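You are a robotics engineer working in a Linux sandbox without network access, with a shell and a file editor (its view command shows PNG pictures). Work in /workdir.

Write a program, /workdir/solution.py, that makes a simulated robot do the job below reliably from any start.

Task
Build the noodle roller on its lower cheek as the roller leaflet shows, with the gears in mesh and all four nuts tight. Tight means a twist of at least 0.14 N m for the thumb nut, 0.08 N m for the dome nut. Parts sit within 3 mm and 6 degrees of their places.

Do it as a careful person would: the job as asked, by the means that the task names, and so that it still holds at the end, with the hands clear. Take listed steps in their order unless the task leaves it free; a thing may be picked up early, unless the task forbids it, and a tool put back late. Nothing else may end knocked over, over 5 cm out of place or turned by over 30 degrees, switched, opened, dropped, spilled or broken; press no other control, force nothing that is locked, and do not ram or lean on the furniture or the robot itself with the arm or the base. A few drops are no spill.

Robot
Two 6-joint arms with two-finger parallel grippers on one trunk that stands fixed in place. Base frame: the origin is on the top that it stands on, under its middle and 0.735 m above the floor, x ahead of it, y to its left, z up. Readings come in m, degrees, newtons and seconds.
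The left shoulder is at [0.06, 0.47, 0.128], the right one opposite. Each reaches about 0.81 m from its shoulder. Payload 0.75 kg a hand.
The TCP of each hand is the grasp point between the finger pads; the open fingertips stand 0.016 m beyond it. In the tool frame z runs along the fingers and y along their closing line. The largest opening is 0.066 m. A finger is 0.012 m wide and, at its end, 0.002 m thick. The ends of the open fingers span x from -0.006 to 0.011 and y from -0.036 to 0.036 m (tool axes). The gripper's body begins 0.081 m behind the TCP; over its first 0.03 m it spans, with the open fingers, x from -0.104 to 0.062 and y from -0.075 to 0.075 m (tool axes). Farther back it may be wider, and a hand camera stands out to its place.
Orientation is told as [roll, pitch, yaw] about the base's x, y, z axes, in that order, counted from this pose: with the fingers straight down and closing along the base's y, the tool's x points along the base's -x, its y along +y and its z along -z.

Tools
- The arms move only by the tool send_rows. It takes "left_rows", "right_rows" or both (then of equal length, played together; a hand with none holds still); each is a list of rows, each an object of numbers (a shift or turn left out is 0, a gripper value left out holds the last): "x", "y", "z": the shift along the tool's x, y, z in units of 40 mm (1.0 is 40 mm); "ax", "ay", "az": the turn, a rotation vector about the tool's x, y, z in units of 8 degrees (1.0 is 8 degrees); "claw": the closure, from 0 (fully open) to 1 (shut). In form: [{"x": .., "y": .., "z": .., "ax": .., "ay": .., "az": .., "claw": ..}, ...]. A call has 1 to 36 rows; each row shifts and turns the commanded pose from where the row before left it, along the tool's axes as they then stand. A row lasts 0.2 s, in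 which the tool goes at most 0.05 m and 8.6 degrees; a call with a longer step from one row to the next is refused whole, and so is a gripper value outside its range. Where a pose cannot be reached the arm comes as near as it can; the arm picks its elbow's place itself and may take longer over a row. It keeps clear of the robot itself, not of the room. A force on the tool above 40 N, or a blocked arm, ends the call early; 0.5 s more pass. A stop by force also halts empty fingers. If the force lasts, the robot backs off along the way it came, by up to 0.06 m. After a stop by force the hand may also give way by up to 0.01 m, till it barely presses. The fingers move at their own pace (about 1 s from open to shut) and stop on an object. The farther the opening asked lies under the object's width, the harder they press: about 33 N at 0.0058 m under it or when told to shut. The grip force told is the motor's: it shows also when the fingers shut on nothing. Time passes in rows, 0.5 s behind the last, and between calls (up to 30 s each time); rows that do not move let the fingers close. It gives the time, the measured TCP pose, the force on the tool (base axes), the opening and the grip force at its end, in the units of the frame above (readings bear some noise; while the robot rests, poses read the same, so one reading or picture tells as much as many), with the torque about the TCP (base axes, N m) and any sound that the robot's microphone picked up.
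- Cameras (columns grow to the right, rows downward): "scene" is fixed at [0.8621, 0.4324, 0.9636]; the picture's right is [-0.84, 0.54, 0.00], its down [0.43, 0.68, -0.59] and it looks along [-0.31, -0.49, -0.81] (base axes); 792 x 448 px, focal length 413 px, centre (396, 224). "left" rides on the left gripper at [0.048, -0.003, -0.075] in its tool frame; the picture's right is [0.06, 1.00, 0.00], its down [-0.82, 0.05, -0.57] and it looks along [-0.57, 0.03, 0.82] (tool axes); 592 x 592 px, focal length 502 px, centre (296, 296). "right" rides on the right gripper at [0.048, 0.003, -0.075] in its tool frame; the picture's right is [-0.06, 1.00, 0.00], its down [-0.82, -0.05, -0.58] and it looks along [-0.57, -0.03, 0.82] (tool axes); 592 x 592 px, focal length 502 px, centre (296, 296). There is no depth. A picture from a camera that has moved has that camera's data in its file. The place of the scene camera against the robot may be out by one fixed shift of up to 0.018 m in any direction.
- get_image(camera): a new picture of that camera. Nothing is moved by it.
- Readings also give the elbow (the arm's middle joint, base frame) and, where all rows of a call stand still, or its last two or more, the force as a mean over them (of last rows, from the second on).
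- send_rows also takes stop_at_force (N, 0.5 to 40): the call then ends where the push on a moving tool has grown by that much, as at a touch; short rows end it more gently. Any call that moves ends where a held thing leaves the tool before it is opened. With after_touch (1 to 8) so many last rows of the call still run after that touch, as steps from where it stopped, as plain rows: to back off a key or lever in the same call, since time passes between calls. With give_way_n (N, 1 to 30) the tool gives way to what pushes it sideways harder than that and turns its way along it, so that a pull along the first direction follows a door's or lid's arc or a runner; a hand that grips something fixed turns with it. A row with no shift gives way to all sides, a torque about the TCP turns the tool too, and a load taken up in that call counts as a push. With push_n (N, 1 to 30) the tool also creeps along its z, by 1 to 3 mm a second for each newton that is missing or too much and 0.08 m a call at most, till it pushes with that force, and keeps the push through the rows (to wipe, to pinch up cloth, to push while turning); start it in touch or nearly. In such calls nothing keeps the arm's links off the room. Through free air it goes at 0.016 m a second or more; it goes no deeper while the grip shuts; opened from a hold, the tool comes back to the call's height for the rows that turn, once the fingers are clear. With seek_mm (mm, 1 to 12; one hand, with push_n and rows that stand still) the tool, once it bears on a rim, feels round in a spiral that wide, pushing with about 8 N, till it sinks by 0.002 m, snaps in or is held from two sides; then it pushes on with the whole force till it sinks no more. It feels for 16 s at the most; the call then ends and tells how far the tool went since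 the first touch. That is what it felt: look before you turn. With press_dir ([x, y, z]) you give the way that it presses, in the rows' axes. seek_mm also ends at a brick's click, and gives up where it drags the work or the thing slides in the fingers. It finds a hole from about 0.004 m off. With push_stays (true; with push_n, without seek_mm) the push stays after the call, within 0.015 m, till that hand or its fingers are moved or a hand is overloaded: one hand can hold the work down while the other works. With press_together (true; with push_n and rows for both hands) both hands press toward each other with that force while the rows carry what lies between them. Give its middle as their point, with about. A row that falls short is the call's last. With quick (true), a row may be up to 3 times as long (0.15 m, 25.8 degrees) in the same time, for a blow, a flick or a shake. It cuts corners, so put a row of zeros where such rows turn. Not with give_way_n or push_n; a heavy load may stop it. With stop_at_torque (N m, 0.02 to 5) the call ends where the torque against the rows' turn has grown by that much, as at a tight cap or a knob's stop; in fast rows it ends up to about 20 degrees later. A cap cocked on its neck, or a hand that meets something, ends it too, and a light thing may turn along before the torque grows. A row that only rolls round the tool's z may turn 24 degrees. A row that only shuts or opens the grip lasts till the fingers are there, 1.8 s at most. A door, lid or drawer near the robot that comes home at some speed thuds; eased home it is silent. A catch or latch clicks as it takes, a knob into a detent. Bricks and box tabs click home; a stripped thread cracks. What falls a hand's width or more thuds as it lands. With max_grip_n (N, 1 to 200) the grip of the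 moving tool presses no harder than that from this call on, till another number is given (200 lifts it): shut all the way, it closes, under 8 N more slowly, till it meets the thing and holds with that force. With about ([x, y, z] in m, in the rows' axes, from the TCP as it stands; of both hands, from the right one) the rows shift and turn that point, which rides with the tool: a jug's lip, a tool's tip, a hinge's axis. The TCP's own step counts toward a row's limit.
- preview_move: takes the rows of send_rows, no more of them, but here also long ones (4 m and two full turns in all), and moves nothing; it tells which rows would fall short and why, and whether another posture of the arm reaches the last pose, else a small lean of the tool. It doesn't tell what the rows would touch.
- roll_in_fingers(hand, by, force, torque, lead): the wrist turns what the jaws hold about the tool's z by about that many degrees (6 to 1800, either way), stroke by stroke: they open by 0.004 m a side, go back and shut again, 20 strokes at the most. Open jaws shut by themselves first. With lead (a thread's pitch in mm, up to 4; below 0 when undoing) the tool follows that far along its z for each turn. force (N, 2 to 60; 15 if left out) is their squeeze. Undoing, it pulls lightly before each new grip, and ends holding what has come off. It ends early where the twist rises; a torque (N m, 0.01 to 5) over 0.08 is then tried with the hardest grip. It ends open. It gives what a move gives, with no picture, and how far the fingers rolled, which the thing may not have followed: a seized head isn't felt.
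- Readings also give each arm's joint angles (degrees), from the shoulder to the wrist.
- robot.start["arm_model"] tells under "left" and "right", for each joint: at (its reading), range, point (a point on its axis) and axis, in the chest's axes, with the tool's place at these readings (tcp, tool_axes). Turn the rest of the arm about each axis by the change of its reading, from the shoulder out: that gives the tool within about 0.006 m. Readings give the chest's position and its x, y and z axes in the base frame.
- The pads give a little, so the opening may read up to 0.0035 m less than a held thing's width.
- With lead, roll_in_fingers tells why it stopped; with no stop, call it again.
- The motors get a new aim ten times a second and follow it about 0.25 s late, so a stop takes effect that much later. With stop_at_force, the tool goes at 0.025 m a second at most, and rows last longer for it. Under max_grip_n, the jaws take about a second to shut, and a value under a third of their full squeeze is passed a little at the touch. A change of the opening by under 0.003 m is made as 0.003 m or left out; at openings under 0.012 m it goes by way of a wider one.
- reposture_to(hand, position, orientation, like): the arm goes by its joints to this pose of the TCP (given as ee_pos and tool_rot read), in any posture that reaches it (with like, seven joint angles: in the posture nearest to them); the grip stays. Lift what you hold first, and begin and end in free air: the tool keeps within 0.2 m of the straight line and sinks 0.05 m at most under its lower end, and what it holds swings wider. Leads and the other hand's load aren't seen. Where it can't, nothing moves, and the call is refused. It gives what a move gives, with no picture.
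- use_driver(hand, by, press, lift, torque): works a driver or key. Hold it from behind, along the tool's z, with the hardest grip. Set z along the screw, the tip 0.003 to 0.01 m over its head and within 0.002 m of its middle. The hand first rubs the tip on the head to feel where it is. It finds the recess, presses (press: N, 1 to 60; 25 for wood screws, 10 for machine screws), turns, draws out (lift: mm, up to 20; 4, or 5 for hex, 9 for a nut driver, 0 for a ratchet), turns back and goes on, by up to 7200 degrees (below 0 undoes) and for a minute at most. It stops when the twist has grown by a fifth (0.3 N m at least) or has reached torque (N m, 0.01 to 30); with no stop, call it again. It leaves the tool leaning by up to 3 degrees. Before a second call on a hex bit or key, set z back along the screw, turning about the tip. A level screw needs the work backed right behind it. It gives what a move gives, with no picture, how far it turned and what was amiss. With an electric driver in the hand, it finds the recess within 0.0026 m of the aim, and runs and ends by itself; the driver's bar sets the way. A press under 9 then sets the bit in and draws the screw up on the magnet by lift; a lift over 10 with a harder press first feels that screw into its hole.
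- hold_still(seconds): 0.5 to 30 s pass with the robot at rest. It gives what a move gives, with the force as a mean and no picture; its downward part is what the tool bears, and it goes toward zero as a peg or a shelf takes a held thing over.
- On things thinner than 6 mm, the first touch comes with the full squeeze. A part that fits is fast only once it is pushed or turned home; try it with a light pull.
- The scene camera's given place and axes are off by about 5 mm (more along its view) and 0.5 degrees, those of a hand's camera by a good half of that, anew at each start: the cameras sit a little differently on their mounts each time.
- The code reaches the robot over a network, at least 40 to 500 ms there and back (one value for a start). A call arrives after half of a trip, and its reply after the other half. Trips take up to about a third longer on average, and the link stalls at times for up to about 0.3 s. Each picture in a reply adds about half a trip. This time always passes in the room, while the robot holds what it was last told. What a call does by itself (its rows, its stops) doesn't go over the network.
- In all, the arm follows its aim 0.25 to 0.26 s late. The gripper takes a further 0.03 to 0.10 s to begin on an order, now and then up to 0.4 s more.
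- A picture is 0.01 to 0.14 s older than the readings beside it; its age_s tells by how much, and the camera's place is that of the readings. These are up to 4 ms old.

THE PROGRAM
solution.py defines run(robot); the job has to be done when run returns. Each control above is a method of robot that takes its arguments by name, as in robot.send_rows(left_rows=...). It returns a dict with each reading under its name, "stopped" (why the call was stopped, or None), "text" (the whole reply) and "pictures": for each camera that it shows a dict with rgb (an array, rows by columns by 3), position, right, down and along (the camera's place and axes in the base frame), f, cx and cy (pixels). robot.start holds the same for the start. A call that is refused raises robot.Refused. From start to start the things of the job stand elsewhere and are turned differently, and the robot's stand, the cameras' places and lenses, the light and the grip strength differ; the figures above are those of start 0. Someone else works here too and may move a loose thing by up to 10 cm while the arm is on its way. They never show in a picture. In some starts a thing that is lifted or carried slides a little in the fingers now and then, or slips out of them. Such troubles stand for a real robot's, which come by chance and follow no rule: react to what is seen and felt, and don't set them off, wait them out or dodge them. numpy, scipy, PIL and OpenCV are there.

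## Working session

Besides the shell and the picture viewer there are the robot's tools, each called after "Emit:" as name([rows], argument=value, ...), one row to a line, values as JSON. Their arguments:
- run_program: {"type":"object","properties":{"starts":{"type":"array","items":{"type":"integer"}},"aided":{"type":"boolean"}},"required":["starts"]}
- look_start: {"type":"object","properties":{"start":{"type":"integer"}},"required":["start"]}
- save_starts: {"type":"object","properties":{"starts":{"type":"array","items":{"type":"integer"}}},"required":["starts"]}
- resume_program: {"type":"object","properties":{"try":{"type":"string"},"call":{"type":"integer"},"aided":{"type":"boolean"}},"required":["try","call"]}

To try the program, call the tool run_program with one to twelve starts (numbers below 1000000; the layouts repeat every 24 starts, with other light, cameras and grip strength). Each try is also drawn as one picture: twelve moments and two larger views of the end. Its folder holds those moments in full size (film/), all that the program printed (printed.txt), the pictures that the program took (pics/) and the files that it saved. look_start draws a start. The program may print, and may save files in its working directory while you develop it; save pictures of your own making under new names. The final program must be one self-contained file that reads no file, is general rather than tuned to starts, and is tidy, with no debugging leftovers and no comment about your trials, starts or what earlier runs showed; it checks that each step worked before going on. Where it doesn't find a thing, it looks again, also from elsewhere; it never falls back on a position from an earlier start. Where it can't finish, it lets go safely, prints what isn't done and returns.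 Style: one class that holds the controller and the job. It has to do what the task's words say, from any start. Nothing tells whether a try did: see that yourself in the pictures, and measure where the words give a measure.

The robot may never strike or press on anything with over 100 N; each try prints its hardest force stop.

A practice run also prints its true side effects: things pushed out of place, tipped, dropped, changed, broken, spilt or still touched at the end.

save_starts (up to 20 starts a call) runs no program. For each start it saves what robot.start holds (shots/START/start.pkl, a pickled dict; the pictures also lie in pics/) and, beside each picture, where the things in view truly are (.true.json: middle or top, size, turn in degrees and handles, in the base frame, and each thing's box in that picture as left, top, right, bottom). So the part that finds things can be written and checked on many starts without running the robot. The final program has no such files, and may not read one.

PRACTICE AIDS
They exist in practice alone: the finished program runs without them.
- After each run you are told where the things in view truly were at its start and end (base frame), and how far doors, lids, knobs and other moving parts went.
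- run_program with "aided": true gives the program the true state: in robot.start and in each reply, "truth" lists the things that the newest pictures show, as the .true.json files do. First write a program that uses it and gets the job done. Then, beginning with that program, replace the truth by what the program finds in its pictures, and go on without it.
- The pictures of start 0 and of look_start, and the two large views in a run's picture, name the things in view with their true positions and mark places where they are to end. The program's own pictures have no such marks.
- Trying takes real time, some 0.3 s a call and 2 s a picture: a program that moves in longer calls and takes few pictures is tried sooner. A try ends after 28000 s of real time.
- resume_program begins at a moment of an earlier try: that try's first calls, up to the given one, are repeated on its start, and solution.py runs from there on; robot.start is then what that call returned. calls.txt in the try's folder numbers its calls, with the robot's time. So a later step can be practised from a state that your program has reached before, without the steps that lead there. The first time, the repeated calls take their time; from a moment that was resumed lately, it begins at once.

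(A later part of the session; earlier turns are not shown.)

View /workdir/tmp/ov0.jpg

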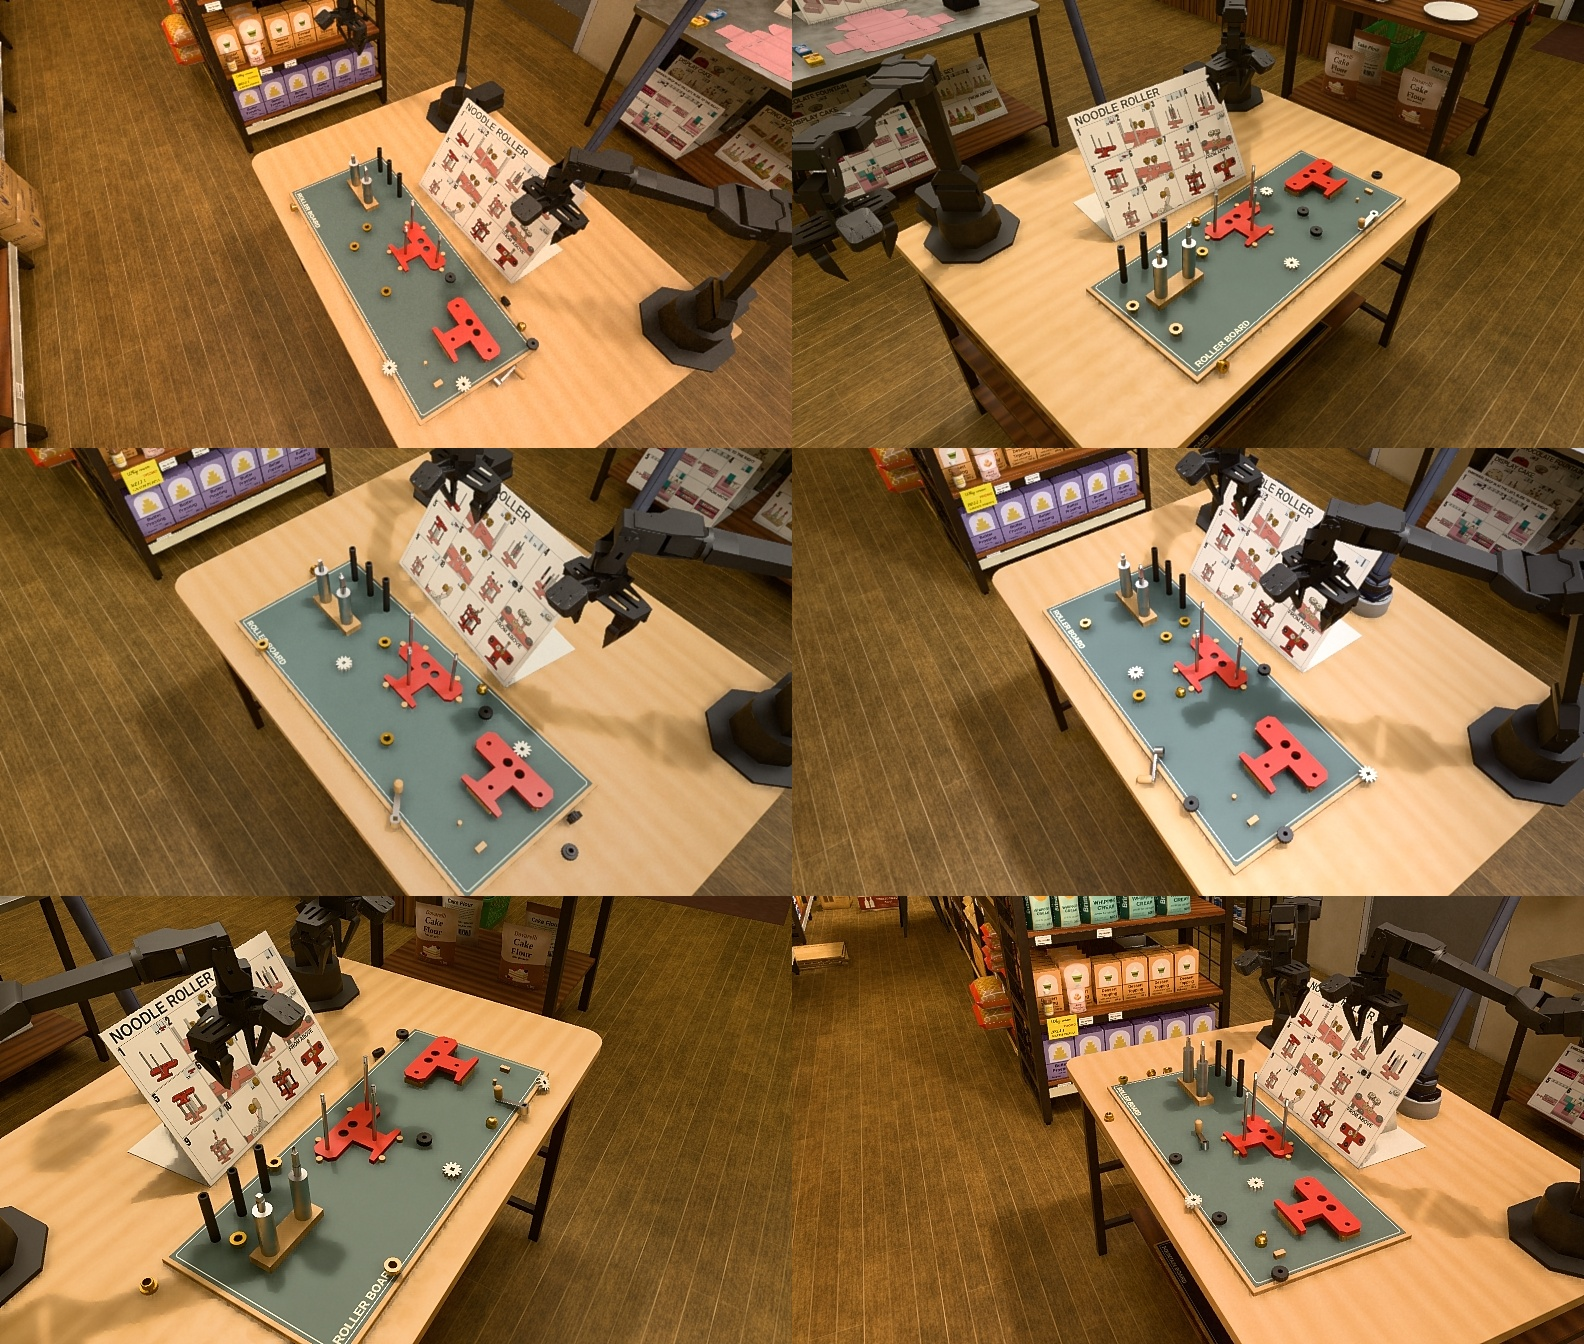

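View /workdir/tmp/ov2.jpg

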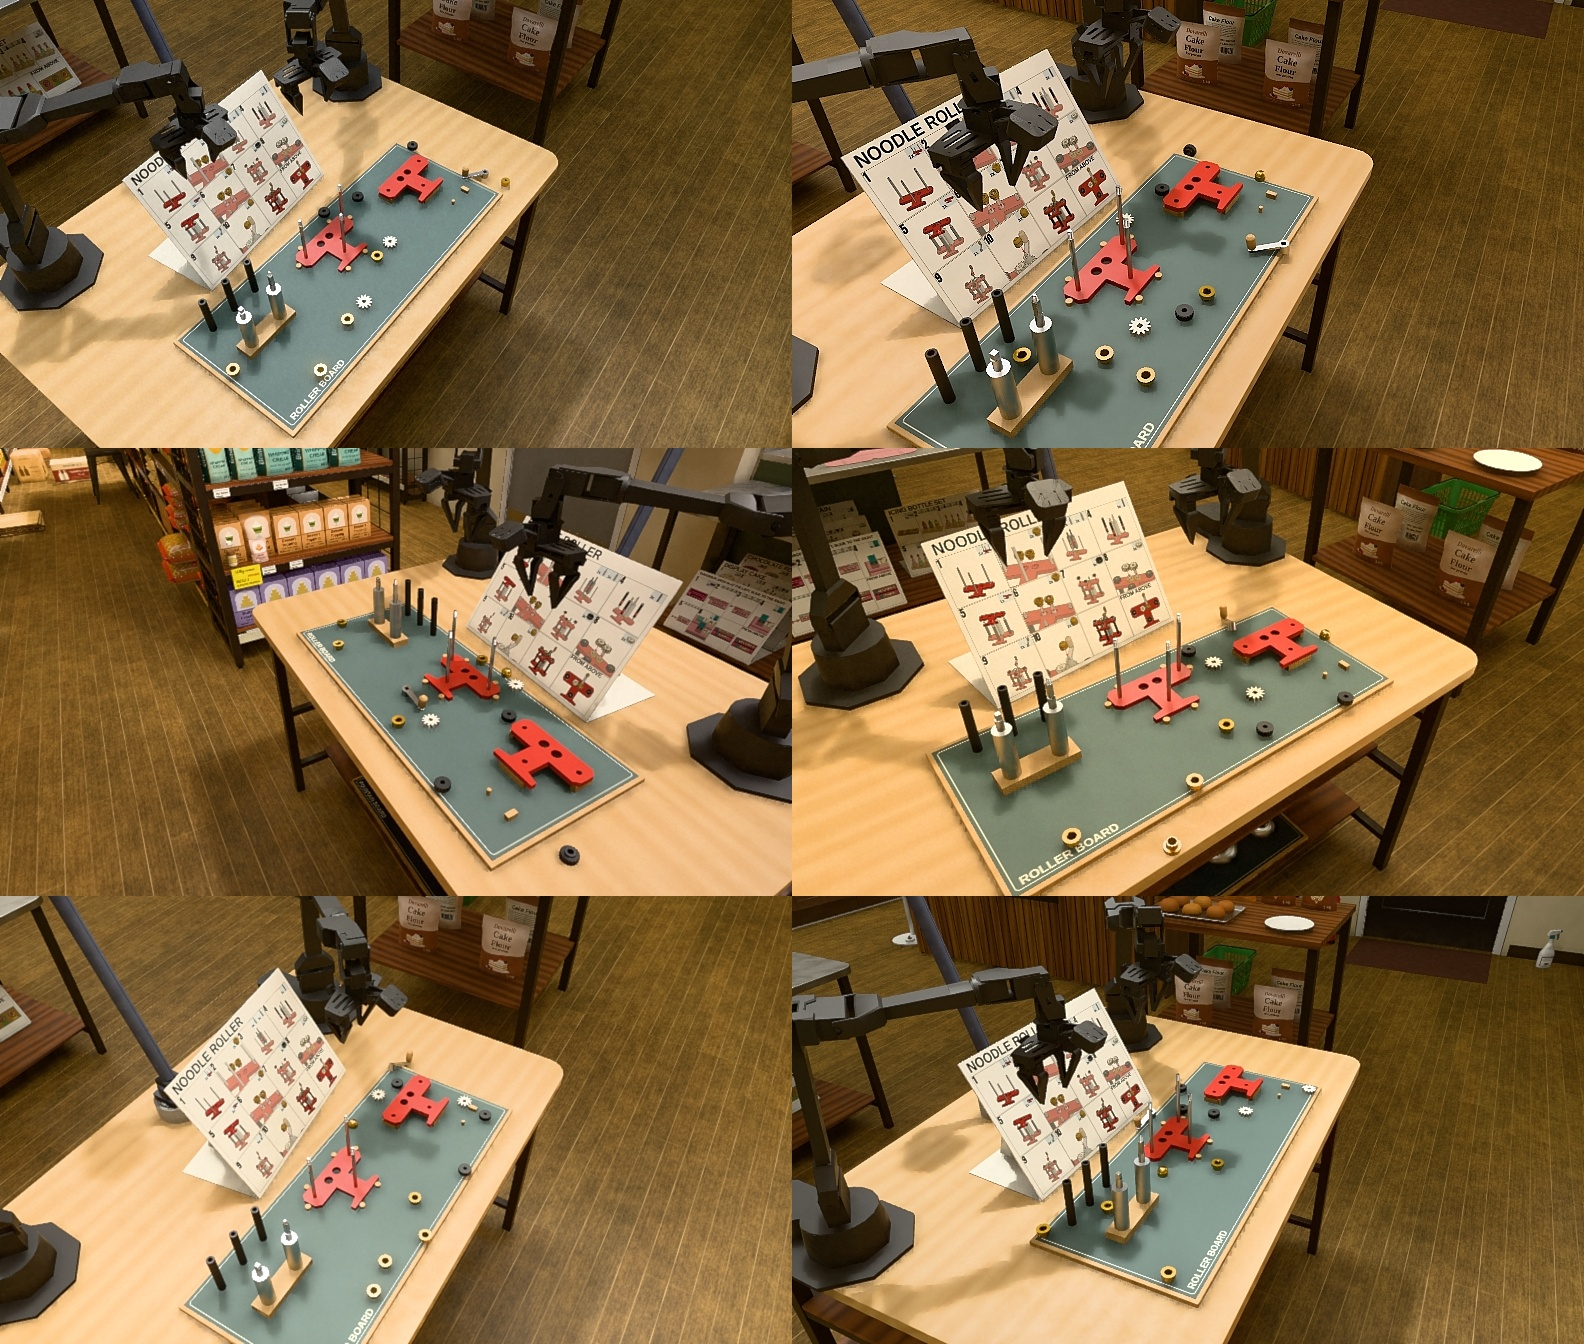

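```bash
cd /workdir; mkdir -p dev; cat > dev/base0.py <<'E'
import numpy as np, cv2, pickle, time
from scipy.spatial.transform import Rotation as Rot
R0=np.diag([-1.,1,-1])
def rpy(r,p,y): return Rot.from_euler('xyz',[r,p,y],degrees=True).as_matrix()@R0
class C:
    def __init__(s,robot):
        s.r=robot; s.last=robot.start; s.log=[]
        s.cmd={h:s.pose(h) for h in('left','right')}
    def pose(s,h): return np.array(s.last[h+'_ee_pos']),rpy(*s.last[h+'_tool_rot'])
    def call(s,name,**k):
        t=time.time()
        o=getattr(s.r,name)(**k)
        if 'left_ee_pos' in o: s.last=o
        s.log.append((name,k,{a:b for a,b in o.items() if a!='pictures'},list(o.get('pictures',{})),time.time()-t))
        return o
    def rows(s,h,p,R,step=0.03,ang=8,claw=None):
        p0,Ra=s.cmd[h]; p=np.array(p,float)
        rv=Rot.from_matrix(Ra.T@R).as_rotvec()
        n=int(max(1,np.ceil(np.linalg.norm(p-p0)/step),np.ceil(np.degrees(np.linalg.norm(rv))/ang)))
        out=[];Rc=Ra
        for i in range(n):
            d=Rc.T@(p-p0)/n/0.04; a=np.degrees(rv)/n/8
            row=dict(x=float(d[0]),y=float(d[1]),z=float(d[2]),ax=float(a[0]),ay=float(a[1]),az=float(a[2]))
            if claw is not None: row['claw']=claw
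            out.append(row); Rc=Rc@Rot.from_rotvec(rv/n).as_matrix()
        return out
    def move(s,h,p,R,step=0.03,claw=None,**k):
        rows=s.rows(h,p,R,step,claw=claw)
        for i in range(0,len(rows),36):
            o=s.call('send_rows',**{h+'_rows':rows[i:i+36]},**k)
            if o['stopped']: print('STOP',o['stopped']); break
        s.cmd[h]=(np.array(p,float),R)
        q,Q=s.pose(h)
        print(h,np.round(p,3),'err mm',np.round((q-p)*1000,1),'deg',np.round(Rot.from_matrix(Q@R.T).as_rotvec(degrees=True),1),o[h+'_ft_force'],o[h+'_joint angles'],o['clock'])
        return o
    def pic(s,cam): return s.call('get_image',camera=cam)['pictures'][cam]
E
cat dev/base0.py > solution.py; cat >> solution.py <<'E'
def run(robot):
    c=C(robot)
    print([a for a in dir(robot) if not a.startswith('_')])
    o=c.move('left',[0.4,0.25,0.30],rpy(0,0,0))
    print(o['text']); print(o.keys(), list(o['pictures']))
    c.move('left',[0.45,0.1,0.30],rpy(0,0,-90))
    c.move('left',[0.42,0.0,0.27],rpy(0,0,-178))
    o=c.call('get_image',camera='left'); print(o['text']); print(o.keys())
    c.move('left',[0.42,0.0,0.24],rpy(0,-15,-178)); c.pic('left')
    for y in (0.06,-0.02,-0.10):
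        c.move('left',[0.36,y,0.22],rpy(0,-15,-178)); c.pic('left')
    for y in (-0.10,-0.02,0.06):
        c.move('left',[0.385,y,0.17],rpy(0,-5,-178)); c.pic('left')
    c.pic('scene')
    c.move('left',[0.45,0.1,0.30],rpy(0,0,-90))
    c.move('left',[0.52,0.1,0.18],rpy(0,0,-90)); c.pic('left')
    for l in c.log: print(l[0],l[3],round(l[4],2))
    pickle.dump(c.log,open('log.pkl','wb'))
E
```

```text
(no output)
```

Emit:
run_program(starts=[0], aided=true)

```text
start 0: the program ran to its end; ended at 26 s after 22 calls; force stops 0; side effects: none; picture: runs/004_start0/film.png
truly, at the start (base frame, m): bush middle [0.582, -0.193, 0.02], turned 154.0 degrees; bush middle [0.643, -0.155, 0.02], turned -138.0 degrees; bush middle [0.727, -0.382, 0.012], turned 131.0 degrees; upper cheek middle [0.545, 0.202, 0.031], turned 88.0 degrees; bush middle [0.639, 0.008, 0.02], turned -106.0 degrees; spacer sleeve middle [0.437, -0.25, 0.062], turned 88.0 degrees; short roller middle [0.529, -0.353, 0.081], turned 88.0 degrees; spacer sleeve middle [0.434, -0.37, 0.062], turned 88.0 degrees; gear middle [0.73, 0.175, 0.017], turned 102.0 degrees; long roller middle [0.532, -0.273, 0.094], turned 88.0 degrees; gear middle [0.609, 0.293, 0.017], turned -169.0 degrees; spacer sleeve middle [0.436, -0.31, 0.062], turned 88.0 degrees; crank middle [0.509, 0.338, 0.009], turned -170.0 degrees; thumb nut middle [0.475, 0.061, 0.02], turned -30.0 degrees; thumb nut middle [0.394, 0.186, 0.012], turned 18.0 degrees; thumb nut middle [0.415, 0.306, 0.02], turned 55.0 degrees
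truly, at the end (base frame, m): bush middle [0.582, -0.193, 0.02], turned 154.0 degrees; bush middle [0.643, -0.155, 0.02], turned -138.0 degrees; bush middle [0.727, -0.382, 0.012], turned 131.0 degrees; upper cheek middle [0.545, 0.202, 0.031], turned 88.0 degrees; bush middle [0.639, 0.008, 0.02], turned -106.0 degrees; spacer sleeve middle [0.437, -0.25, 0.062], turned 88.0 degrees; short roller middle [0.529, -0.353, 0.081], turned 88.0 degrees; spacer sleeve middle [0.434, -0.37, 0.062], turned 88.0 degrees; gear middle [0.73, 0.175, 0.017], turned 102.0 degrees; long roller middle [0.532, -0.273, 0.094], turned 88.0 degrees; gear middle [0.609, 0.293, 0.017], turned -169.0 degrees; spacer sleeve middle [0.436, -0.31, 0.062], turned 88.0 degrees; crank middle [0.509, 0.338, 0.009], turned -170.0 degrees; thumb nut middle [0.475, 0.061, 0.02], turned -30.0 degrees; thumb nut middle [0.394, 0.186, 0.012], turned 18.0 degrees; thumb nut middle [0.415, 0.306, 0.02], turned 55.0 degrees
0, 0.0, 1.0]]
dict_keys(['stopped', 'text', 'clock', 'left_ee_pos', 'left_tool_rot', 'left_ft_force', 'left_torque', 'left_width', 'left_grip_force', 'left_joint angles', 'left_elbow', 'right_ee_pos', 'right_tool_rot', 'right_ft_force', 'right_torque', 'right_width', 'right_grip_force', 'right_joint angles', 'right_elbow', "left joints allow a turn about the tool's z of", 'chest position', 'chest axes', 'truth', 'pictures']) []
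left [0.45 0.1  0.3 ] err mm [-20.5  65.5  -0.6] deg [-0.3 -0.  37.6] [-5.7, 5.2, -3.5] [39.4, 38.3, 0.0, 16.6, 0.2, 124.9, -12.9] 4.2
left [0.42 0.   0.27] err mm [ 10.  163.1  27.2] deg [ -0.4   0.2 123.2] [-4.7, 4.9, -3.5] [39.6, 38.4, 0.0, 16.9, 0.1, 124.4, -15.2] 5.4
taken
dict_keys(['stopped', 'text', 'taken', 'truth', 'pictures'])
left [0.42 0.   0.24] err mm [ 10.5 158.2  21.5] deg [8.000e-01 1.000e-01 1.226e+02] [8.8, -7.9, 3.7] [38.2, 16.4, 0.0, 62.9, 4.5, 87.1, -16.9] 7.4
left [0.36 0.06 0.22] err mm [49.7 20.3 25.9] deg [ -0.    0.3 122.3] [-8.9, 9.7, -6.0] [47.2, 24.6, 0.0, 53.3, 2.4, 87.2, -8.3] 9.3
left [ 0.36 -0.02  0.22] err mm [117.1 142.1  27.4] deg [  0.    0.4 122.9] [-11.7, 8.6, -6.6] [38.1, 31.2, 0.0, 42.0, 4.6, 92.4, -16.2] 11.3
left [ 0.36 -0.1   0.22] err mm [172.7 257.6  28. ] deg [  0.    0.6 123. ] [-5.3, 2.5, -2.2] [31.2, 46.1, 0.0, 14.4, 6.7, 105.6, -21.3] 13.4
left [ 0.385 -0.1    0.17 ] err mm [138.3 278.7  16.3] deg [  0.6   0.7 123.1] [16.0, -10.7, 4.0] [31.2, 40.8, 0.0, 35.9, 2.5, 99.2, -23.2] 15.3
left [ 0.385 -0.02   0.17 ] err mm [ 68.8 152.9  18.5] deg [  0.5   0.2 122.1] [13.1, -9.4, 3.0] [40.0, 30.8, 0.0, 53.0, 1.5, 91.8, -15.8] 17.4
left [0.385 0.06  0.17 ] err mm [ 0.8 31.3 18.5] deg [  0.5  -0.  122.3] [9.7, -10.1, 3.0] [49.0, 25.8, 0.0, 61.3, 0.7, 88.5, -6.7] 19.4
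left [0.45 0.1  0.3 ] err mm [-131.3   26.3   16.7] deg [  0.6  -0.6 122.3] [-0.1, 1.0, -3.9] [53.2, 20.7, 0.0, 43.9, -0.3, 116.1, 85.3] 23.8
left [0.52 0.1  0.18] err mm [-241.3   80.8   24. ] deg [ -0.4  -0.2 122.1] [5.4, -6.5, 2.5] [53.0, 0.6, 0.0, 93.9, -0.2, 85.3, 85.1] 25.7
send_rows [] 1.74
send_rows [] 2.29
send_rows [] 1.08
get_image ['left'] 1.43
send_rows [] 1.49
get_image ['left'] 1.07
send_rows [] 1.43
get_image ['left'] 0.97
send_rows [] 1.47
get_image ['left'] 1.11
send_rows [] 1.36
get_image ['left'] 0.91
send_rows [] 1.33
get_image ['left'] 0.87
send_rows [] 1.52
get_image ['left'] 1.07
send_rows [] 1.46
get_image ['left'] 0.91
get_image ['scene'] 1.14
send_rows [] 3.17
send_rows [] 1.79
get_image ['left'] 1.1
```

```bash
cd /workdir; ls runs/004_start0 runs/004_start0/pics runs/004_start0/film; head -30 runs/004_start0/printed.txt; head -5 runs/004_start0/calls.txt | cut -c1-300; python3 -c "
import pickle
L=pickle.load(open('runs/004_start0/log.pkl','rb'))
print(L[1][2]['text'])
print(L[3][2]['text'])
print(L[-1][2]['truth'])
"
```

```text
runs/004_start0:
calls.txt
film
film.png
log.pkl
pics
printed.txt
solution.py

runs/004_start0/film:
00_0s.png
01_5s.png
02_5s.png
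03_11s.png
04_11s.png
05_17s.png
06_17s.png
07_20s.png
08_20s.png
09_26s.png
10_26s.png
11_26s.png

runs/004_start0/pics:
000_left.json
000_left.png
000_right.json
000_right.png
000_scene.json
000_scene.png
005_left.json
005_left.png
007_left.json
007_left.png
009_left.json
009_left.png
012_left.json
012_left.png
014_left.json
014_left.png
016_left.json
016_left.png
019_left.json
019_left.png
021_left.json
021_left.png
022_scene.json
022_scene.png
026_left.json
026_left.png
['Refused', 'start']
left [0.4  0.25 0.3 ] err mm [-2.3 -0.1 -1.6] deg [0.1 0.4 0.1] [-8.8, 4.8, -6.4] [33.0, 11.3, 0.0, 61.7, 0.2, 107.4, 33.1] 1.8
clock: 1.8
left_ee_pos: [0.3977, 0.2499, 0.2984]
left_tool_rot: [0.1, 0.4, 0.1]
left_ft_force: [-8.8, 4.8, -6.4]
left_torque: [0.01, -0.06, 0.1]
left_width: 0.066
left_grip_force: 0.1
left_joint angles: [33.0, 11.3, 0.0, 61.7, 0.2, 107.4, 33.1]
left_elbow: [0.1581, 0.406, 0.4102]
right_ee_pos: [0.3214, -0.7217, 0.2197]
right_tool_rot: [1.1, 1.2, -0.4]
right_ft_force: [-0.7, 2.1, -1.8]
right_torque: [-0.15, -0.02, 0.0]
right_width: 0.066
right_grip_force: 0.0
right_joint angles: [-43.9, 1.8, 0.0, 89.5, 0.0, 90.4, -43.6]
right_elbow: [0.11, -0.518, 0.426]
left joints allow a turn about the tool's z of: [200.0, -140.0]
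chest position: [-0.0002, -0.0001, 0.128]
chest axes: [[1.0, 0.0, 0.0], [0.0, 1.0, 0.0], [0.0, 0.0, 1.0]]
dict_keys(['stopped', 'text', 'clock', 'left_ee_pos', 'left_tool_rot', 'left_ft_force', 'left_torque', 'left_width', 'left_grip_force', 'left_joint angles', 'left_elbow', 'right_ee_pos', 'right_tool_rot', 'right_ft_force', 'right_torque', 'right_width', 'right_grip_force', 'right_joint angles', 'right_elbow', "left joints allow a turn about the tool's z of", 'chest position', 'chest axes', 'truth', 'pictures']) []
left [0.45 0.1  0.3 ] err mm [-20.5  65.5  -0.6] deg [-0.3 -0.  37.6] [-5.7, 5.2, -3.5] [39.4, 38.3, 0.0, 16.6, 0.2, 124.9, -12.9] 4.2
left [0.42 0.   0.27] err mm [ 10.  163.1  27.2] deg [ -0.4   0.2 123.2] [-4.7, 4.9, -3.5] [39.6, 38.4, 0.0, 16.9, 0.1, 124.4, -15.2] 5.4
taken
dict_keys(['stopped', 'text', 'taken', 'truth', 'pictures'])
left [0.42 0.   0.24] err mm [ 10.5 158.2  21.5] deg [8.000e-01 1.000e-01 1.226e+02] [8.8, -7.9, 3.7] [38.2, 16.4, 0.0, 62.9, 4.5, 87.1, -16.9] 7.4
left [0.36 0.06 0.22] err mm [49.7 20.3 25.9] deg [ -0.    0.3 122.3] [-8.9, 9.7, -6.0] [47.2, 24.6, 0.0, 53.3, 2.4, 87.2, -8.3] 9.3
left [ 0.36 -0.02  0.22] err mm [117.1 142.1  27.4] deg [  0.    0.4 122.9] [-11.7, 8.6, -6.6] [38.1, 31.2, 0.0, 42.0, 4.6, 92.4, -16.2] 11.3
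1 1.8 s send_rows
2 4.2 s send_rows
3 5.4 s send_rows
4 5.8 s get_image
5 7.4 s send_rows
clock: 4.2
left_ee_pos: [0.4295, 0.1655, 0.2994]
left_tool_rot: [-0.1, -0.3, -52.4]
left_ft_force: [-5.7, 5.2, -3.5]
left_torque: [-0.05, -0.03, 0.08]
left_width: 0.066
left_grip_force: 0.1
left_joint angles: [39.4, 38.3, 0.0, 16.6, 0.2, 124.9, -12.9]
left_elbow: [0.2401, 0.322, 0.327]
left hand out of reach, approached as far as the arm can: row 8 (row 8: joint 5 at its end (1 is at the shoulder); short by 0.012 m and 6.0 degrees)
right_ee_pos: [0.3214, -0.7217, 0.2197]
right_tool_rot: [1.2, 1.2, -0.4]
right_ft_force: [-1.9, 2.6, -1.0]
right_torque: [-0.12, -0.01, -0.01]
right_width: 0.066
right_grip_force: 0.0
right_joint angles: [-43.9, 1.8, 0.0, 89.5, 0.0, 90.4, -43.6]
right_elbow: [0.11, -0.518, 0.426]
left joints allow a turn about the tool's z of: [160.0, -180.0]
chest position: [-0.0002, -0.0001, 0.128]
chest axes: [[1.0, 0.0, 0.0], [0.0, 1.0, 0.0], [0.0, 0.0, 1.0]]
taken
[{'name': 'bush', 'centre': [0.582, -0.193, 0.02], 'size': [0.025, 0.025, 0.016], 'yaw': 154.0, 'tilt': 0, 'foot_top_z': [0.012, 0.028]}, {'name': 'bush', 'centre': [0.643, -0.155, 0.02], 'size': [0.025, 0.025, 0.016], 'yaw': -138.0, 'tilt': 0, 'foot_top_z': [0.012, 0.028]}, {'name': 'bush', 'centre': [0.727, -0.382, 0.012], 'size': [0.025, 0.025, 0.016], 'yaw': 131.0, 'tilt': 76, 'foot_top_z': [-0.005, 0.029]}, {'name': 'upper cheek', 'centre': [0.545, 0.202, 0.031], 'size': [0.164, 0.11, 0.01], 'yaw': 88.0, 'tilt': 0, 'foot_top_z': [0.026, 0.036]}, {'name': 'bush', 'centre': [0.639, 0.008, 0.02], 'size': [0.025, 0.025, 0.016], 'yaw': -106.0, 'tilt': 0, 'foot_top_z': [0.012, 0.028]}, {'name': 'spacer sleeve', 'centre': [0.437, -0.25, 0.062], 'size': [0.016, 0.016, 0.099], 'yaw': 88.0, 'tilt': 0, 'foot_top_z':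 [0.012, 0.111]}, {'name': 'short roller', 'centre': [0.529, -0.353, 0.081], 'size': [0.028, 0.028, 0.134], 'yaw': 88.0, 'tilt': 0, 'foot_top_z': [0.014, 0.148]}, {'name': 'spacer sleeve', 'centre': [0.434, -0.37, 0.062], 'size': [0.016, 0.016, 0.099], 'yaw': 88.0, 'tilt': 0, 'foot_top_z': [0.012, 0.111]}, {'name': 'gear', 'centre': [0.73, 0.175, 0.017], 'size': [0.033, 0.033, 0.01], 'yaw': 102.0, 'tilt': 0, 'foot_top_z': [0.012, 0.022]}, {'name': 'long roller', 'centre': [0.532, -0.273, 0.094], 'size': [0.028, 0.028, 0.159], 'yaw': 88.0, 'tilt': 0, 'foot_top_z': [0.014, 0.173]}, {'name': 'gear', 'centre': [0.609, 0.293, 0.017], 'size': [0.033, 0.033, 0.01], 'yaw': -169.0, 'tilt': 0, 'foot_top_z': [0.012, 0.022]}, {'name': 'spacer sleeve', 'centre': [0.436, -0.31, 0.062], 'size': [0.016, 0.016, 0.099], 'yaw': 88.0, 'tilt': 0, 'foot_top_z': [0.012, 0.111]}, {'name': 'crank', 'centre': [0.509, 0.338, 0.009], 'size': [0.073, 0.018, 0.046], 'yaw': -170.0, 'tilt': 89, 'foot_top_z': [-0.002, 0.02]}, {'name': 'thumb nut', 'centre': [0.475, 0.061, 0.02], 'size': [0.027, 0.027, 0.015], 'yaw': -30.0, 'tilt': 0, 'foot_top_z': [0.012, 0.027]}, {'name': 'thumb nut', 'centre': [0.394, 0.186, 0.012], 'size': [0.027, 0.027, 0.015], 'yaw': 18.0, 'tilt': 52, 'foot_top_z': [-0.005, 0.03]}, {'name': 'thumb nut', 'centre': [0.415, 0.306, 0.02], 'size': [0.027, 0.027, 0.015], 'yaw': 55.0, 'tilt': 0, 'foot_top_z': [0.012, 0.027]}]
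```

View /workdir/runs/004_start0/film.png

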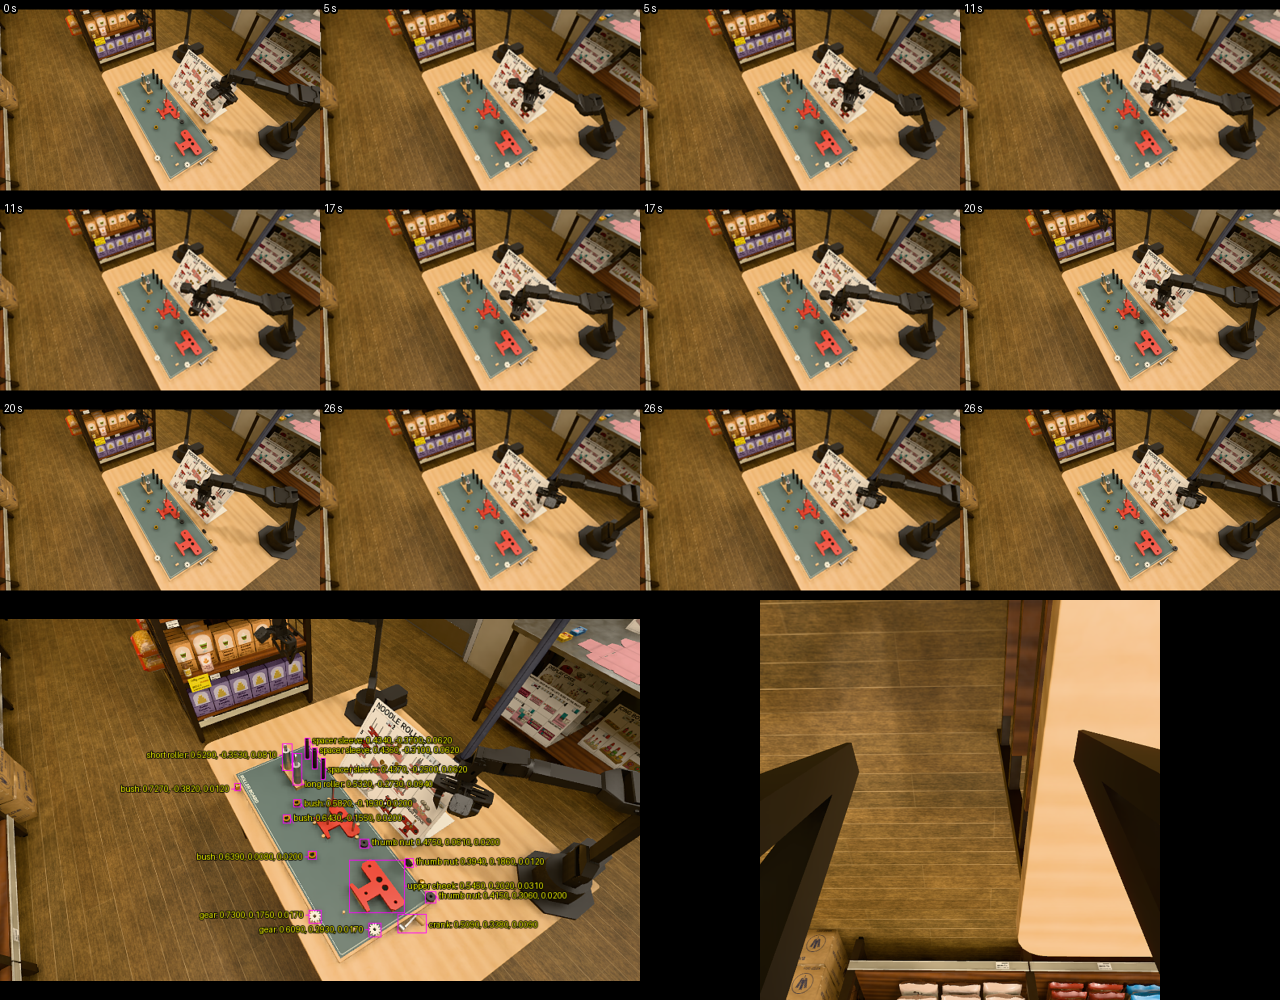

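```bash
cd /workdir; cat >> dev/base0.py <<'E'
SH={'left':np.array([.06,.47,.128]),'right':np.array([.06,-.47,.128])}
SG={'left':-1,'right':1}
L1,L2,L3,OFF=0.30585,0.2997,0.1997,np.radians(11.227)
LO=np.radians([-175,-104,2,-175,-105,-175]);HI=np.radians([175,70,178,175,126,175])
def rz(a): c,s=np.cos(a),np.sin(a); return np.array([[c,-s,0],[s,c,0],[0,0,1.]])
def ry(a): c,s=np.cos(a),np.sin(a); return np.array([[c,0,s],[0,1.,0],[-s,0,c]])
def fk(h,q):
    s=SG[h];A=rz(s*q[0]);B=A@ry(q[1]+q[2]);R=B@rz(s*q[3])@ry(q[4])@rz(s*q[5])
    return SH[h]+L1*(A@ry(q[1]+OFF))[:,2]+L2*B[:,2]+L3*R[:,2],R
def ik(h,p,R,m=np.radians(3)):
    s=SG[h];w=np.array(p)-L3*R[:,2]-SH[h];d=np.linalg.norm(w)
    c=(d*d-L1*L1-L2*L2)/(2*L1*L2)
    if c>np.cos(np.radians(12)): return None
    e=np.arccos(c);a=np.arctan2(w[1],w[0])
    u=np.arctan2(np.hypot(w[0],w[1]),w[2])-np.arctan2(L2*np.sin(e),L1+L2*np.cos(e))
    M=(rz(a)@ry(u+e)).T@R
    q=np.array([s*a,u-OFF,e+OFF,s*np.arctan2(M[1,2],M[0,2]),np.arccos(M[2,2]),s*np.arctan2(M[2,1],-M[2,0])])
    return q if (q>LO+m).all() and (q<HI-m).all() else None
def qof(o,h): return np.radians(np.delete(o[h+'_joint angles'],2))
def tilt(az,th,flip=False): return rz(np.radians(az))@ry(np.radians(180-th))@rz(np.pi*flip)
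def jmove(s,h,p,R,claw=None):
    q0=ik(h,*s.cmd[h],m=-1);q1=ik(h,p,R)
    if q1 is None: print('unreach',p); return None
    for n in range(1,200):
        P=[fk(h,q0+(q1-q0)*i/n) for i in range(n+1)]
        rows=[]
        for (a,A),(b,B) in zip(P,P[1:]):
            d=A.T@(b-a)/.04;r=Rot.from_matrix(A.T@B).as_rotvec(degrees=True)/8
            if np.linalg.norm(d)>.9 or np.linalg.norm(r)>1.05: break
            rows.append(dict(zip(('x','y','z','ax','ay','az'),map(float,[*d,*r]))))
            if claw is not None: rows[-1]['claw']=claw
        else: break
    for i in range(0,len(rows),36):
        o=s.call('send_rows',**{h+'_rows':rows[i:i+36]})
        if o['stopped'] or 'reach' in o['text']: print('STOP',o['stopped'],[l for l in o['text'].split('\n') if 'reach' in l])
    s.cmd[h]=(np.array(p,float),R)
    q,Q=s.pose(h)
    print(h,np.round(p,3),'err mm',np.round((q-p)*1000,1),'dq',np.round(np.degrees(qof(o,h)-q1),2),o[h+'_ft_force'],o['clock'])
    return o
C.jmove=jmove
CAMP=np.array([.048,0,-.075]);CAMA=np.array([-.57,0,.82]);CAMA/=np.linalg.norm(CAMA)
def lookpose(h,eye,at,qref=None):
    eye=np.array(eye,float);a=np.array(at)-eye;a/=np.linalg.norm(a);best=None
    B=Rot.align_vectors([a],[CAMA])[0].as_matrix()
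    for r in range(0,360,5):
        R=Rot.from_rotvec(a*np.radians(r)).as_matrix()@B;p=eye-R@CAMP;q=ik(h,p,R)
        if q is None or abs(q[3])>1.9 or q[4]<.3: continue
        c=R[2,2]+(0 if qref is None else .2*np.abs(q-qref).sum())
        if best is None or c<best[0]: best=(c,p,R,q)
    return best
E
cat > tmp/t.py <<'E'
import sys; sys.path.insert(0,'dev')
from base0 import *
L=pickle.load(open('runs/004_start0/log.pkl','rb'))
for l in L:
    o=l[2]
    if 'clock' in o:
        for h in ['left']:
            p,R=fk(h,qof(o,h)); print(np.round((p-o[h+'_ee_pos'])*1000,1),np.round(Rot.from_matrix(R.T@rpy(*o[h+'_tool_rot'])).as_rotvec(degrees=True),2),np.round(np.degrees(ik(h,p,R,-1)-qof(o,h)),3) if ik(h,p,R,-1) is not None else None)
d=[]
for s in range(24):
    st=pickle.load(open(f'shots/{s}/start.pkl','rb'))
    for h in('left','right'):
        m=st['arm_model'][h];P=np.array(m['point']);T=np.array(m['tool_axes'])
        d.append([np.linalg.norm(P[3]-P[1]),np.linalg.norm(P[5]-P[3]),*(T@(m['tcp']-P[5])),np.degrees(np.arctan2(np.hypot(*(P[3]-P[1])[:2]),(P[3]-P[1])[2]))-m['at'][1]])
        c=st['pictures'][h];R=rpy(*st[h+'_tool_rot'])
        if s<4: print(h,np.round(R.T@(np.array(c['position'])-st[h+'_ee_pos']),4),np.round(R.T@c['right'],3),np.round(R.T@c['along'],3))
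print(np.mean(d,0),np.std(d,0))
for h,eye,at in [('left',[.42,.1,.24],[.27,.07,.14]),('left',[.42,.05,.24],[.27,0,.14]),('left',[.43,.1,.18],[.3,.07,.06]),('right',[.42,-.12,.24],[.27,-.1,.14]),('right',[.42,-.1,.2],[.3,-.07,.06])]:
    b=lookpose(h,eye,at);print(h,b and (np.round(b[1],3),np.round(b[2][:,2],2),np.round(b[2][:,0],2),np.round(np.degrees(b[3]))))
E
python3 tmp/t.py
```

```text
[-0.6  0.4  0. ] [-0.04 -0.04 -0.06] [ 0.  0. -0.  0.  0.  0.]
[-0.1  0.3 -0.2] [-0.01 -0.07 -0.01] None
[ 0.   0.4 -0.2] [-0.   -0.09 -0.06] None
[-0.5  0.7 -0.4] [ 0.06 -0.19 -0.06] [ 0.  0. -0.  0.  0. -0.]
[-0.2  0.   0.1] [-0.02 -0.01 -0.07] [ 0.  0. -0. -0.  0.  0.]
[0.1 0.4 0.2] [ 0.03 -0.01 -0.04] [ 0.  0. -0. -0.  0.  0.]
[-0.5  0.2 -0. ] [ 0.06 -0.   -0.13] None
[ 0.1  0.6 -0.2] [ 0.07 -0.06 -0.06] [ 0.  0. -0. -0.  0.  0.]
[-0.3  0.1  0. ] [ 0.06 -0.06  0.01] [-0.  0.  0.  0.  0. -0.]
[-0.4  0.6 -0.3] [ 0.02 -0.15 -0.  ] [ 0.  0. -0.  0.  0.  0.]
[-0.3 -0.1 -0.2] [ 0.02  0.01 -0.07] [-0. -0.  0. -0. -0.  0.]
[-0.2  0.4  0.1] [ 0.02 -0.08 -0.02] [ 0. -0.  0.  0.  0.  0.]
left [ 0.0485 -0.0018 -0.0749] [ 0.06   0.998 -0.001] [-0.573  0.035  0.819]
right [ 0.0482  0.0029 -0.0759] [-0.058  0.998 -0.   ] [-0.574 -0.033  0.818]
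left [ 0.0487 -0.002  -0.0751] [ 0.06   0.998 -0.001] [-0.572  0.035  0.819]
right [ 0.048   0.0027 -0.0763] [-0.061  0.998 -0.001] [-0.571 -0.034  0.82 ]
left [ 0.0484 -0.0021 -0.0755] [ 0.058  0.998 -0.001] [-0.574  0.034  0.818]
right [ 0.0481  0.0026 -0.076 ] [-0.061  0.998 -0.001] [-0.574 -0.034  0.818]
left [ 0.0485 -0.0017 -0.0752] [0.061 0.998 0.   ] [-0.573  0.035  0.819]
right [ 0.0483  0.0025 -0.0761] [-0.059  0.998  0.001] [-0.573 -0.035  0.819]
[3.05889892e-01 3.00005135e-01 8.68495833e-05 3.91000000e-06
 1.99747770e-01 1.12246725e+01] [3.06538941e-05 3.50082672e-05 4.73077144e-05 3.72216639e-05
 2.50381418e-05 4.98681031e-03]
left (array([0.349, 0.086, 0.188]), array([-0.36, -0.09, -0.93]), array([ 0.91,  0.15, -0.37]), array([  45.,   34.,   51.,   20.,  106., -121.]))
left (array([0.35 , 0.027, 0.19 ]), array([-0.35, -0.17, -0.92]), array([ 0.89,  0.22, -0.39]), array([  49.,   46.,   28.,   24.,  110., -109.]))
left (array([0.368, 0.086, 0.118]), array([-0.23, -0.03, -0.97]), array([ 0.94,  0.25, -0.23]), array([  47.,   35.,   61.,   11.,   92., -119.]))
right (array([ 0.348, -0.111,  0.188]), array([-0.37,  0.03, -0.93]), array([ 0.92, -0.15, -0.37]), array([  44.,   31.,   55.,   17.,  108., -123.]))
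right (array([ 0.365, -0.086,  0.131]), array([-0.12,  0.02, -0.99]), array([ 0.96, -0.26, -0.12]), array([  49.,   31.,   64.,    6.,   89., -116.]))
```

```bash
cd /workdir; sed -i 's/^L1,L2,L3,OFF=.*/L1,L2,L3,OFF=0.30587,0.3,0.19975,np.radians(11.226)/' dev/base0.py
cat >> dev/base0.py <<'E'
def shot(s,h,name):
    s.call('send_rows',**{(h if h!='scene' else 'left')+'_rows':[{}]})
    c=dict(s.pic(h)); c['rd']={k:v for k,v in s.last.items() if k not in('pictures','text')}
    cv2.imwrite(name+'.png',c.pop('rgb')[...,::-1]); pickle.dump(c,open(name+'.pkl','wb'))
C.shot=shot
def azof(h,p): return np.degrees(np.arctan2(p[1]-SH[h][1],p[0]-SH[h][0]))
E
cat dev/base0.py > solution.py; cat >> solution.py <<'E'
def run(robot):
    c=C(robot)
    c.jmove('left',[.38,.2,.27],rpy(0,0,-90))
    for i,(h,eye,at) in enumerate([('left',[.43,.1,.26],[.27,.07,.15]),('left',[.42,.05,.24],[.27,0,.12]),('left',[.41,.1,.18],[.3,.09,.06])]):
        b=lookpose(h,eye,at); c.jmove(h,b[1],b[2]); c.shot(h,f'leaf{i}')
    c.jmove('left',[.38,.2,.27],rpy(0,0,-170))
    c.jmove('left',[.38,.4,.27],rpy(0,0,-170))
    c.jmove('right',[.35,-.4,.3],rpy(0,0,90))
    c.jmove('right',[.37,-.15,.25],rpy(0,0,170))
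    for i,(h,eye,at) in enumerate([('right',[.43,-.12,.26],[.27,-.1,.15]),('right',[.42,-.06,.23],[.27,-.04,.12]),('right',[.41,-.1,.19],[.3,-.1,.06])]):
        b=lookpose(h,eye,at); c.jmove(h,b[1],b[2]); c.shot(h,f'leaf{i+3}')
    c.jmove('right',[.37,-.15,.25],rpy(0,0,170))
    h='right'
    for i,(p,daz,th) in enumerate([([.52,-.07,.26],-15,35),([.52,-.07,.2],-15,33),([.57,-.07,.2],-15,40),([.52,-.02,.2],-15,40),([.48,-.12,.2],-15,20),([.5,-.3,.25],-15,33),([.53,-.31,.21],-15,20),([.62,-.2,.23],-15,33),([.66,-.35,.23],-15,33)]):
        c.jmove(h,p,tilt(azof(h,p)+daz,th,True)); c.shot(h,f'R{i}')
    c.jmove(h,[.45,-.3,.3],tilt(20,20))
    for i,(p,az,th) in enumerate([([.42,-.15,.2],40,10),([.42,-.31,.2],0,10),([.36,-.31,.18],0,20)]):
        c.jmove(h,p,tilt(az,th)); c.shot(h,f'RS{i}')
    c.jmove(h,[.32,-.5,.25],tilt(0,10))
    h='left'
    for i,(p,daz,th) in enumerate([([.52,.2,.22],15,33),([.545,.2,.12],15,33),([.609,.293,.045],15,33),([.509,.338,.06],15,33),([.41,.27,.06],15,33),([.40,.19,.06],15,33),([.475,.061,.07],15,33),([.475,.061,.2],15,33),([.52,-.05,.18],15,45)]):
        c.jmove(h,p,tilt(azof(h,p)+daz,th,True)); c.shot(h,f'L{i}')
    c.jmove(h,[.45,.3,.25],tilt(-20,20))
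    for i,(p,az,th) in enumerate([([.39,.28,.055],-20,25),([.49,.36,.05],-30,25),([.59,.30,.05],-20,25)]):
        c.jmove(h,np.array(p)+[0,0,.05],tilt(az,th));c.jmove(h,p,tilt(az,th)); c.shot(h,f'LS{i}');c.jmove(h,np.array(p)+[0,0,.05],tilt(az,th))
    for i,cl in enumerate([.25,.5,.75,1]):
        o=c.call('send_rows',left_rows=[{'claw':cl}]); print(cl,o['left_width'],o['left_grip_force'],o['clock']); c.shot(h,f'claw{i}')
    pickle.dump(c.log,open('log.pkl','wb'))
E
```

```text
(no output)
```

Emit:
run_program(starts=[0])

```text
start 0: the program ran to its end; ended at 149 s after 117 calls; force stops 0; side effects: none; picture: runs/005_start0/film.png
truly, at the start (base frame, m): bush middle [0.582, -0.193, 0.02], turned 154.0 degrees; bush middle [0.643, -0.155, 0.02], turned -138.0 degrees; bush middle [0.727, -0.382, 0.012], turned 131.0 degrees; upper cheek middle [0.545, 0.202, 0.031], turned 88.0 degrees; bush middle [0.639, 0.008, 0.02], turned -106.0 degrees; spacer sleeve middle [0.437, -0.25, 0.062], turned 88.0 degrees; short roller middle [0.529, -0.353, 0.081], turned 88.0 degrees; spacer sleeve middle [0.434, -0.37, 0.062], turned 88.0 degrees; gear middle [0.73, 0.175, 0.017], turned 102.0 degrees; long roller middle [0.532, -0.273, 0.094], turned 88.0 degrees; gear middle [0.609, 0.293, 0.017], turned -169.0 degrees; spacer sleeve middle [0.436, -0.31, 0.062], turned 88.0 degrees; crank middle [0.509, 0.338, 0.009], turned -170.0 degrees; thumb nut middle [0.475, 0.061, 0.02], turned -30.0 degrees; thumb nut middle [0.394, 0.186, 0.012], turned 18.0 degrees; thumb nut middle [0.415, 0.306, 0.02], turned 55.0 degrees
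truly, at the end (base frame, m): bush middle [0.582, -0.193, 0.02], turned 154.0 degrees; bush middle [0.643, -0.155, 0.02], turned -138.0 degrees; bush middle [0.727, -0.382, 0.012], turned 131.0 degrees; upper cheek middle [0.529, 0.204, 0.031], turned 98.0 degrees; bush middle [0.639, 0.008, 0.02], turned -106.0 degrees; spacer sleeve middle [0.437, -0.25, 0.062], turned 88.0 degrees; short roller middle [0.529, -0.353, 0.081], turned 88.0 degrees; spacer sleeve middle [0.434, -0.37, 0.062], turned 88.0 degrees; gear middle [0.73, 0.175, 0.017], turned 102.0 degrees; long roller middle [0.532, -0.273, 0.094], turned 88.0 degrees; gear middle [0.609, 0.293, 0.017], turned -169.0 degrees; spacer sleeve middle [0.436, -0.31, 0.062], turned 88.0 degrees; crank middle [0.509, 0.338, 0.009], turned -170.0 degrees; thumb nut middle [0.475, 0.061, 0.02], turned -30.0 degrees; thumb nut middle [0.394, 0.186, 0.012], turned 18.0 degrees; dome nut middle [0.407, 0.26, 0.021], turned -144.0 degrees
.6] dq [ 0.61  1.43 -0.44 -1.05 -0.04  0.1 ] [6.7, 3.4, 2.7] 75.6
right [ 0.36 -0.31  0.18] err mm [ 2.6  0.3 -4.6] dq [ 0.27  1.41 -0.51 -0.79  0.56  0.27] [5.5, 2.7, 1.4] 78.5
right [ 0.32 -0.5   0.25] err mm [-1.1  0.2 -6.7] dq [ 0.68  0.23  1.07 -0.92 -0.58  0.6 ] [-0.5, 0.6, -3.8] 82.4
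left [0.52 0.2  0.22] err mm [-4.1  2.9 -1.2] dq [-0.27 -0.57  0.73  0.64  0.51 -0.37] [-7.3, 5.7, -1.9] 85.0
left [0.545 0.2   0.12 ] err mm [-0.7 -4.7  6. ] dq [ 0.31 -0.15 -1.07  1.06  0.99 -0.91] [0.2, -1.5, 3.8] 88.1
left [0.609 0.293 0.045] err mm [-0.5 -2.9  2.4] dq [ 0.11 -0.17 -0.31  1.1   0.2  -0.9 ] [-2.4, 1.0, 2.0] 91.4
left [0.509 0.338 0.06 ] err mm [-0.2 -4.5 -6.6] dq [ 0.28  1.1  -0.48  1.46 -0.01 -0.95] [7.5, -2.7, -1.2] 94.9
left [0.41 0.27 0.06] err mm [ 1.  -1.4 -2.9] dq [ 0.06  0.73 -0.48  0.6   0.13 -0.23] [6.8, -2.8, -2.0] 98.1
left [0.4  0.19 0.06] err mm [-3.1  0.7  1. ] dq [ 0.43 -0.48  0.46 -0.64  0.25  1.19] [-4.5, 5.2, -0.4] 101.3
left [0.475 0.061 0.07 ] err mm [ 0.3  5.2 -1.5] dq [-0.36 -0.48  1.07 -0.38 -0.55  0.73] [-5.8, 6.2, -0.2] 104.8
left [0.475 0.061 0.2  ] err mm [  3.4   0.2 -14.3] dq [-0.26  1.71 -0.5  -0.02  0.37 -0.01] [-0.3, 0.6, -4.6] 108.2
left [ 0.52 -0.05  0.18] err mm [ 2.3  2.3 -2.7] dq [-0.35  0.88 -1.45  0.49  1.38 -0.82] [-10.0, 14.2, -4.5] 111.4
left [0.45 0.3  0.25] err mm [ 1.1 -3.7 -3.5] dq [ 0.17  0.71 -0.33  0.42 -0.03 -0.65] [7.5, -3.9, 3.3] 118.8
left [0.39  0.28  0.105] err mm [ 2.6 -0.7 -0.4] dq [-0.43  0.71 -0.87  1.04  0.79 -0.85] [7.2, -3.9, 0.3] 120.7
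left [0.39  0.28  0.055] err mm [ 2.5 -1.4  6. ] dq [-0.33 -0.49 -0.74  1.5   0.79 -1.54] [1.7, -0.3, 3.4] 121.9
left [0.39  0.28  0.105] err mm [-2.8  2.8 -5.8] dq [-0.43  0.31  0.53  0.84  0.19 -0.65] [-0.8, 0.1, -3.7] 124.8
left [0.49 0.36 0.1 ] err mm [-2.5  0.3 -1.5] dq [-0.26 -0.16  0.54  1.01  0.1  -0.79] [-7.4, 0.9, 0.1] 126.4
left [0.49 0.36 0.05] err mm [ 2.  -2.   4.7] dq [-0.26 -0.29 -0.43  1.65  0.42 -1.34] [0.1, -1.2, 3.8] 127.7
left [0.49 0.36 0.1 ] err mm [ -4.2  -0.7 -10. ] dq [-0.26  0.84  0.84  1.71 -0.2  -1.79] [-0.1, -0.1, -3.7] 130.5
left [0.59 0.3  0.1 ] err mm [-4.3  1.8 -2.7] dq [-0.39 -0.43  1.11  1.31 -0.12 -1.23] [-9.5, 4.6, -1.7] 132.3
left [0.59 0.3  0.05] err mm [0.9 0.7 4.8] dq [-0.39 -0.3  -0.39  1.08  0.66 -1.01] [2.0, 0.1, 2.9] 133.5
left [0.59 0.3  0.1 ] err mm [ -3.1   1.6 -16.5] dq [-0.39  1.37  0.61  1.21 -0.02 -1.23] [0.2, 1.0, -4.2] 136.5
0.25 0.05 0.0 137.7
0.5 0.033 0.1 141.0
0.75 0.017 0.0 144.0
1 0.0 25.8 146.9
```

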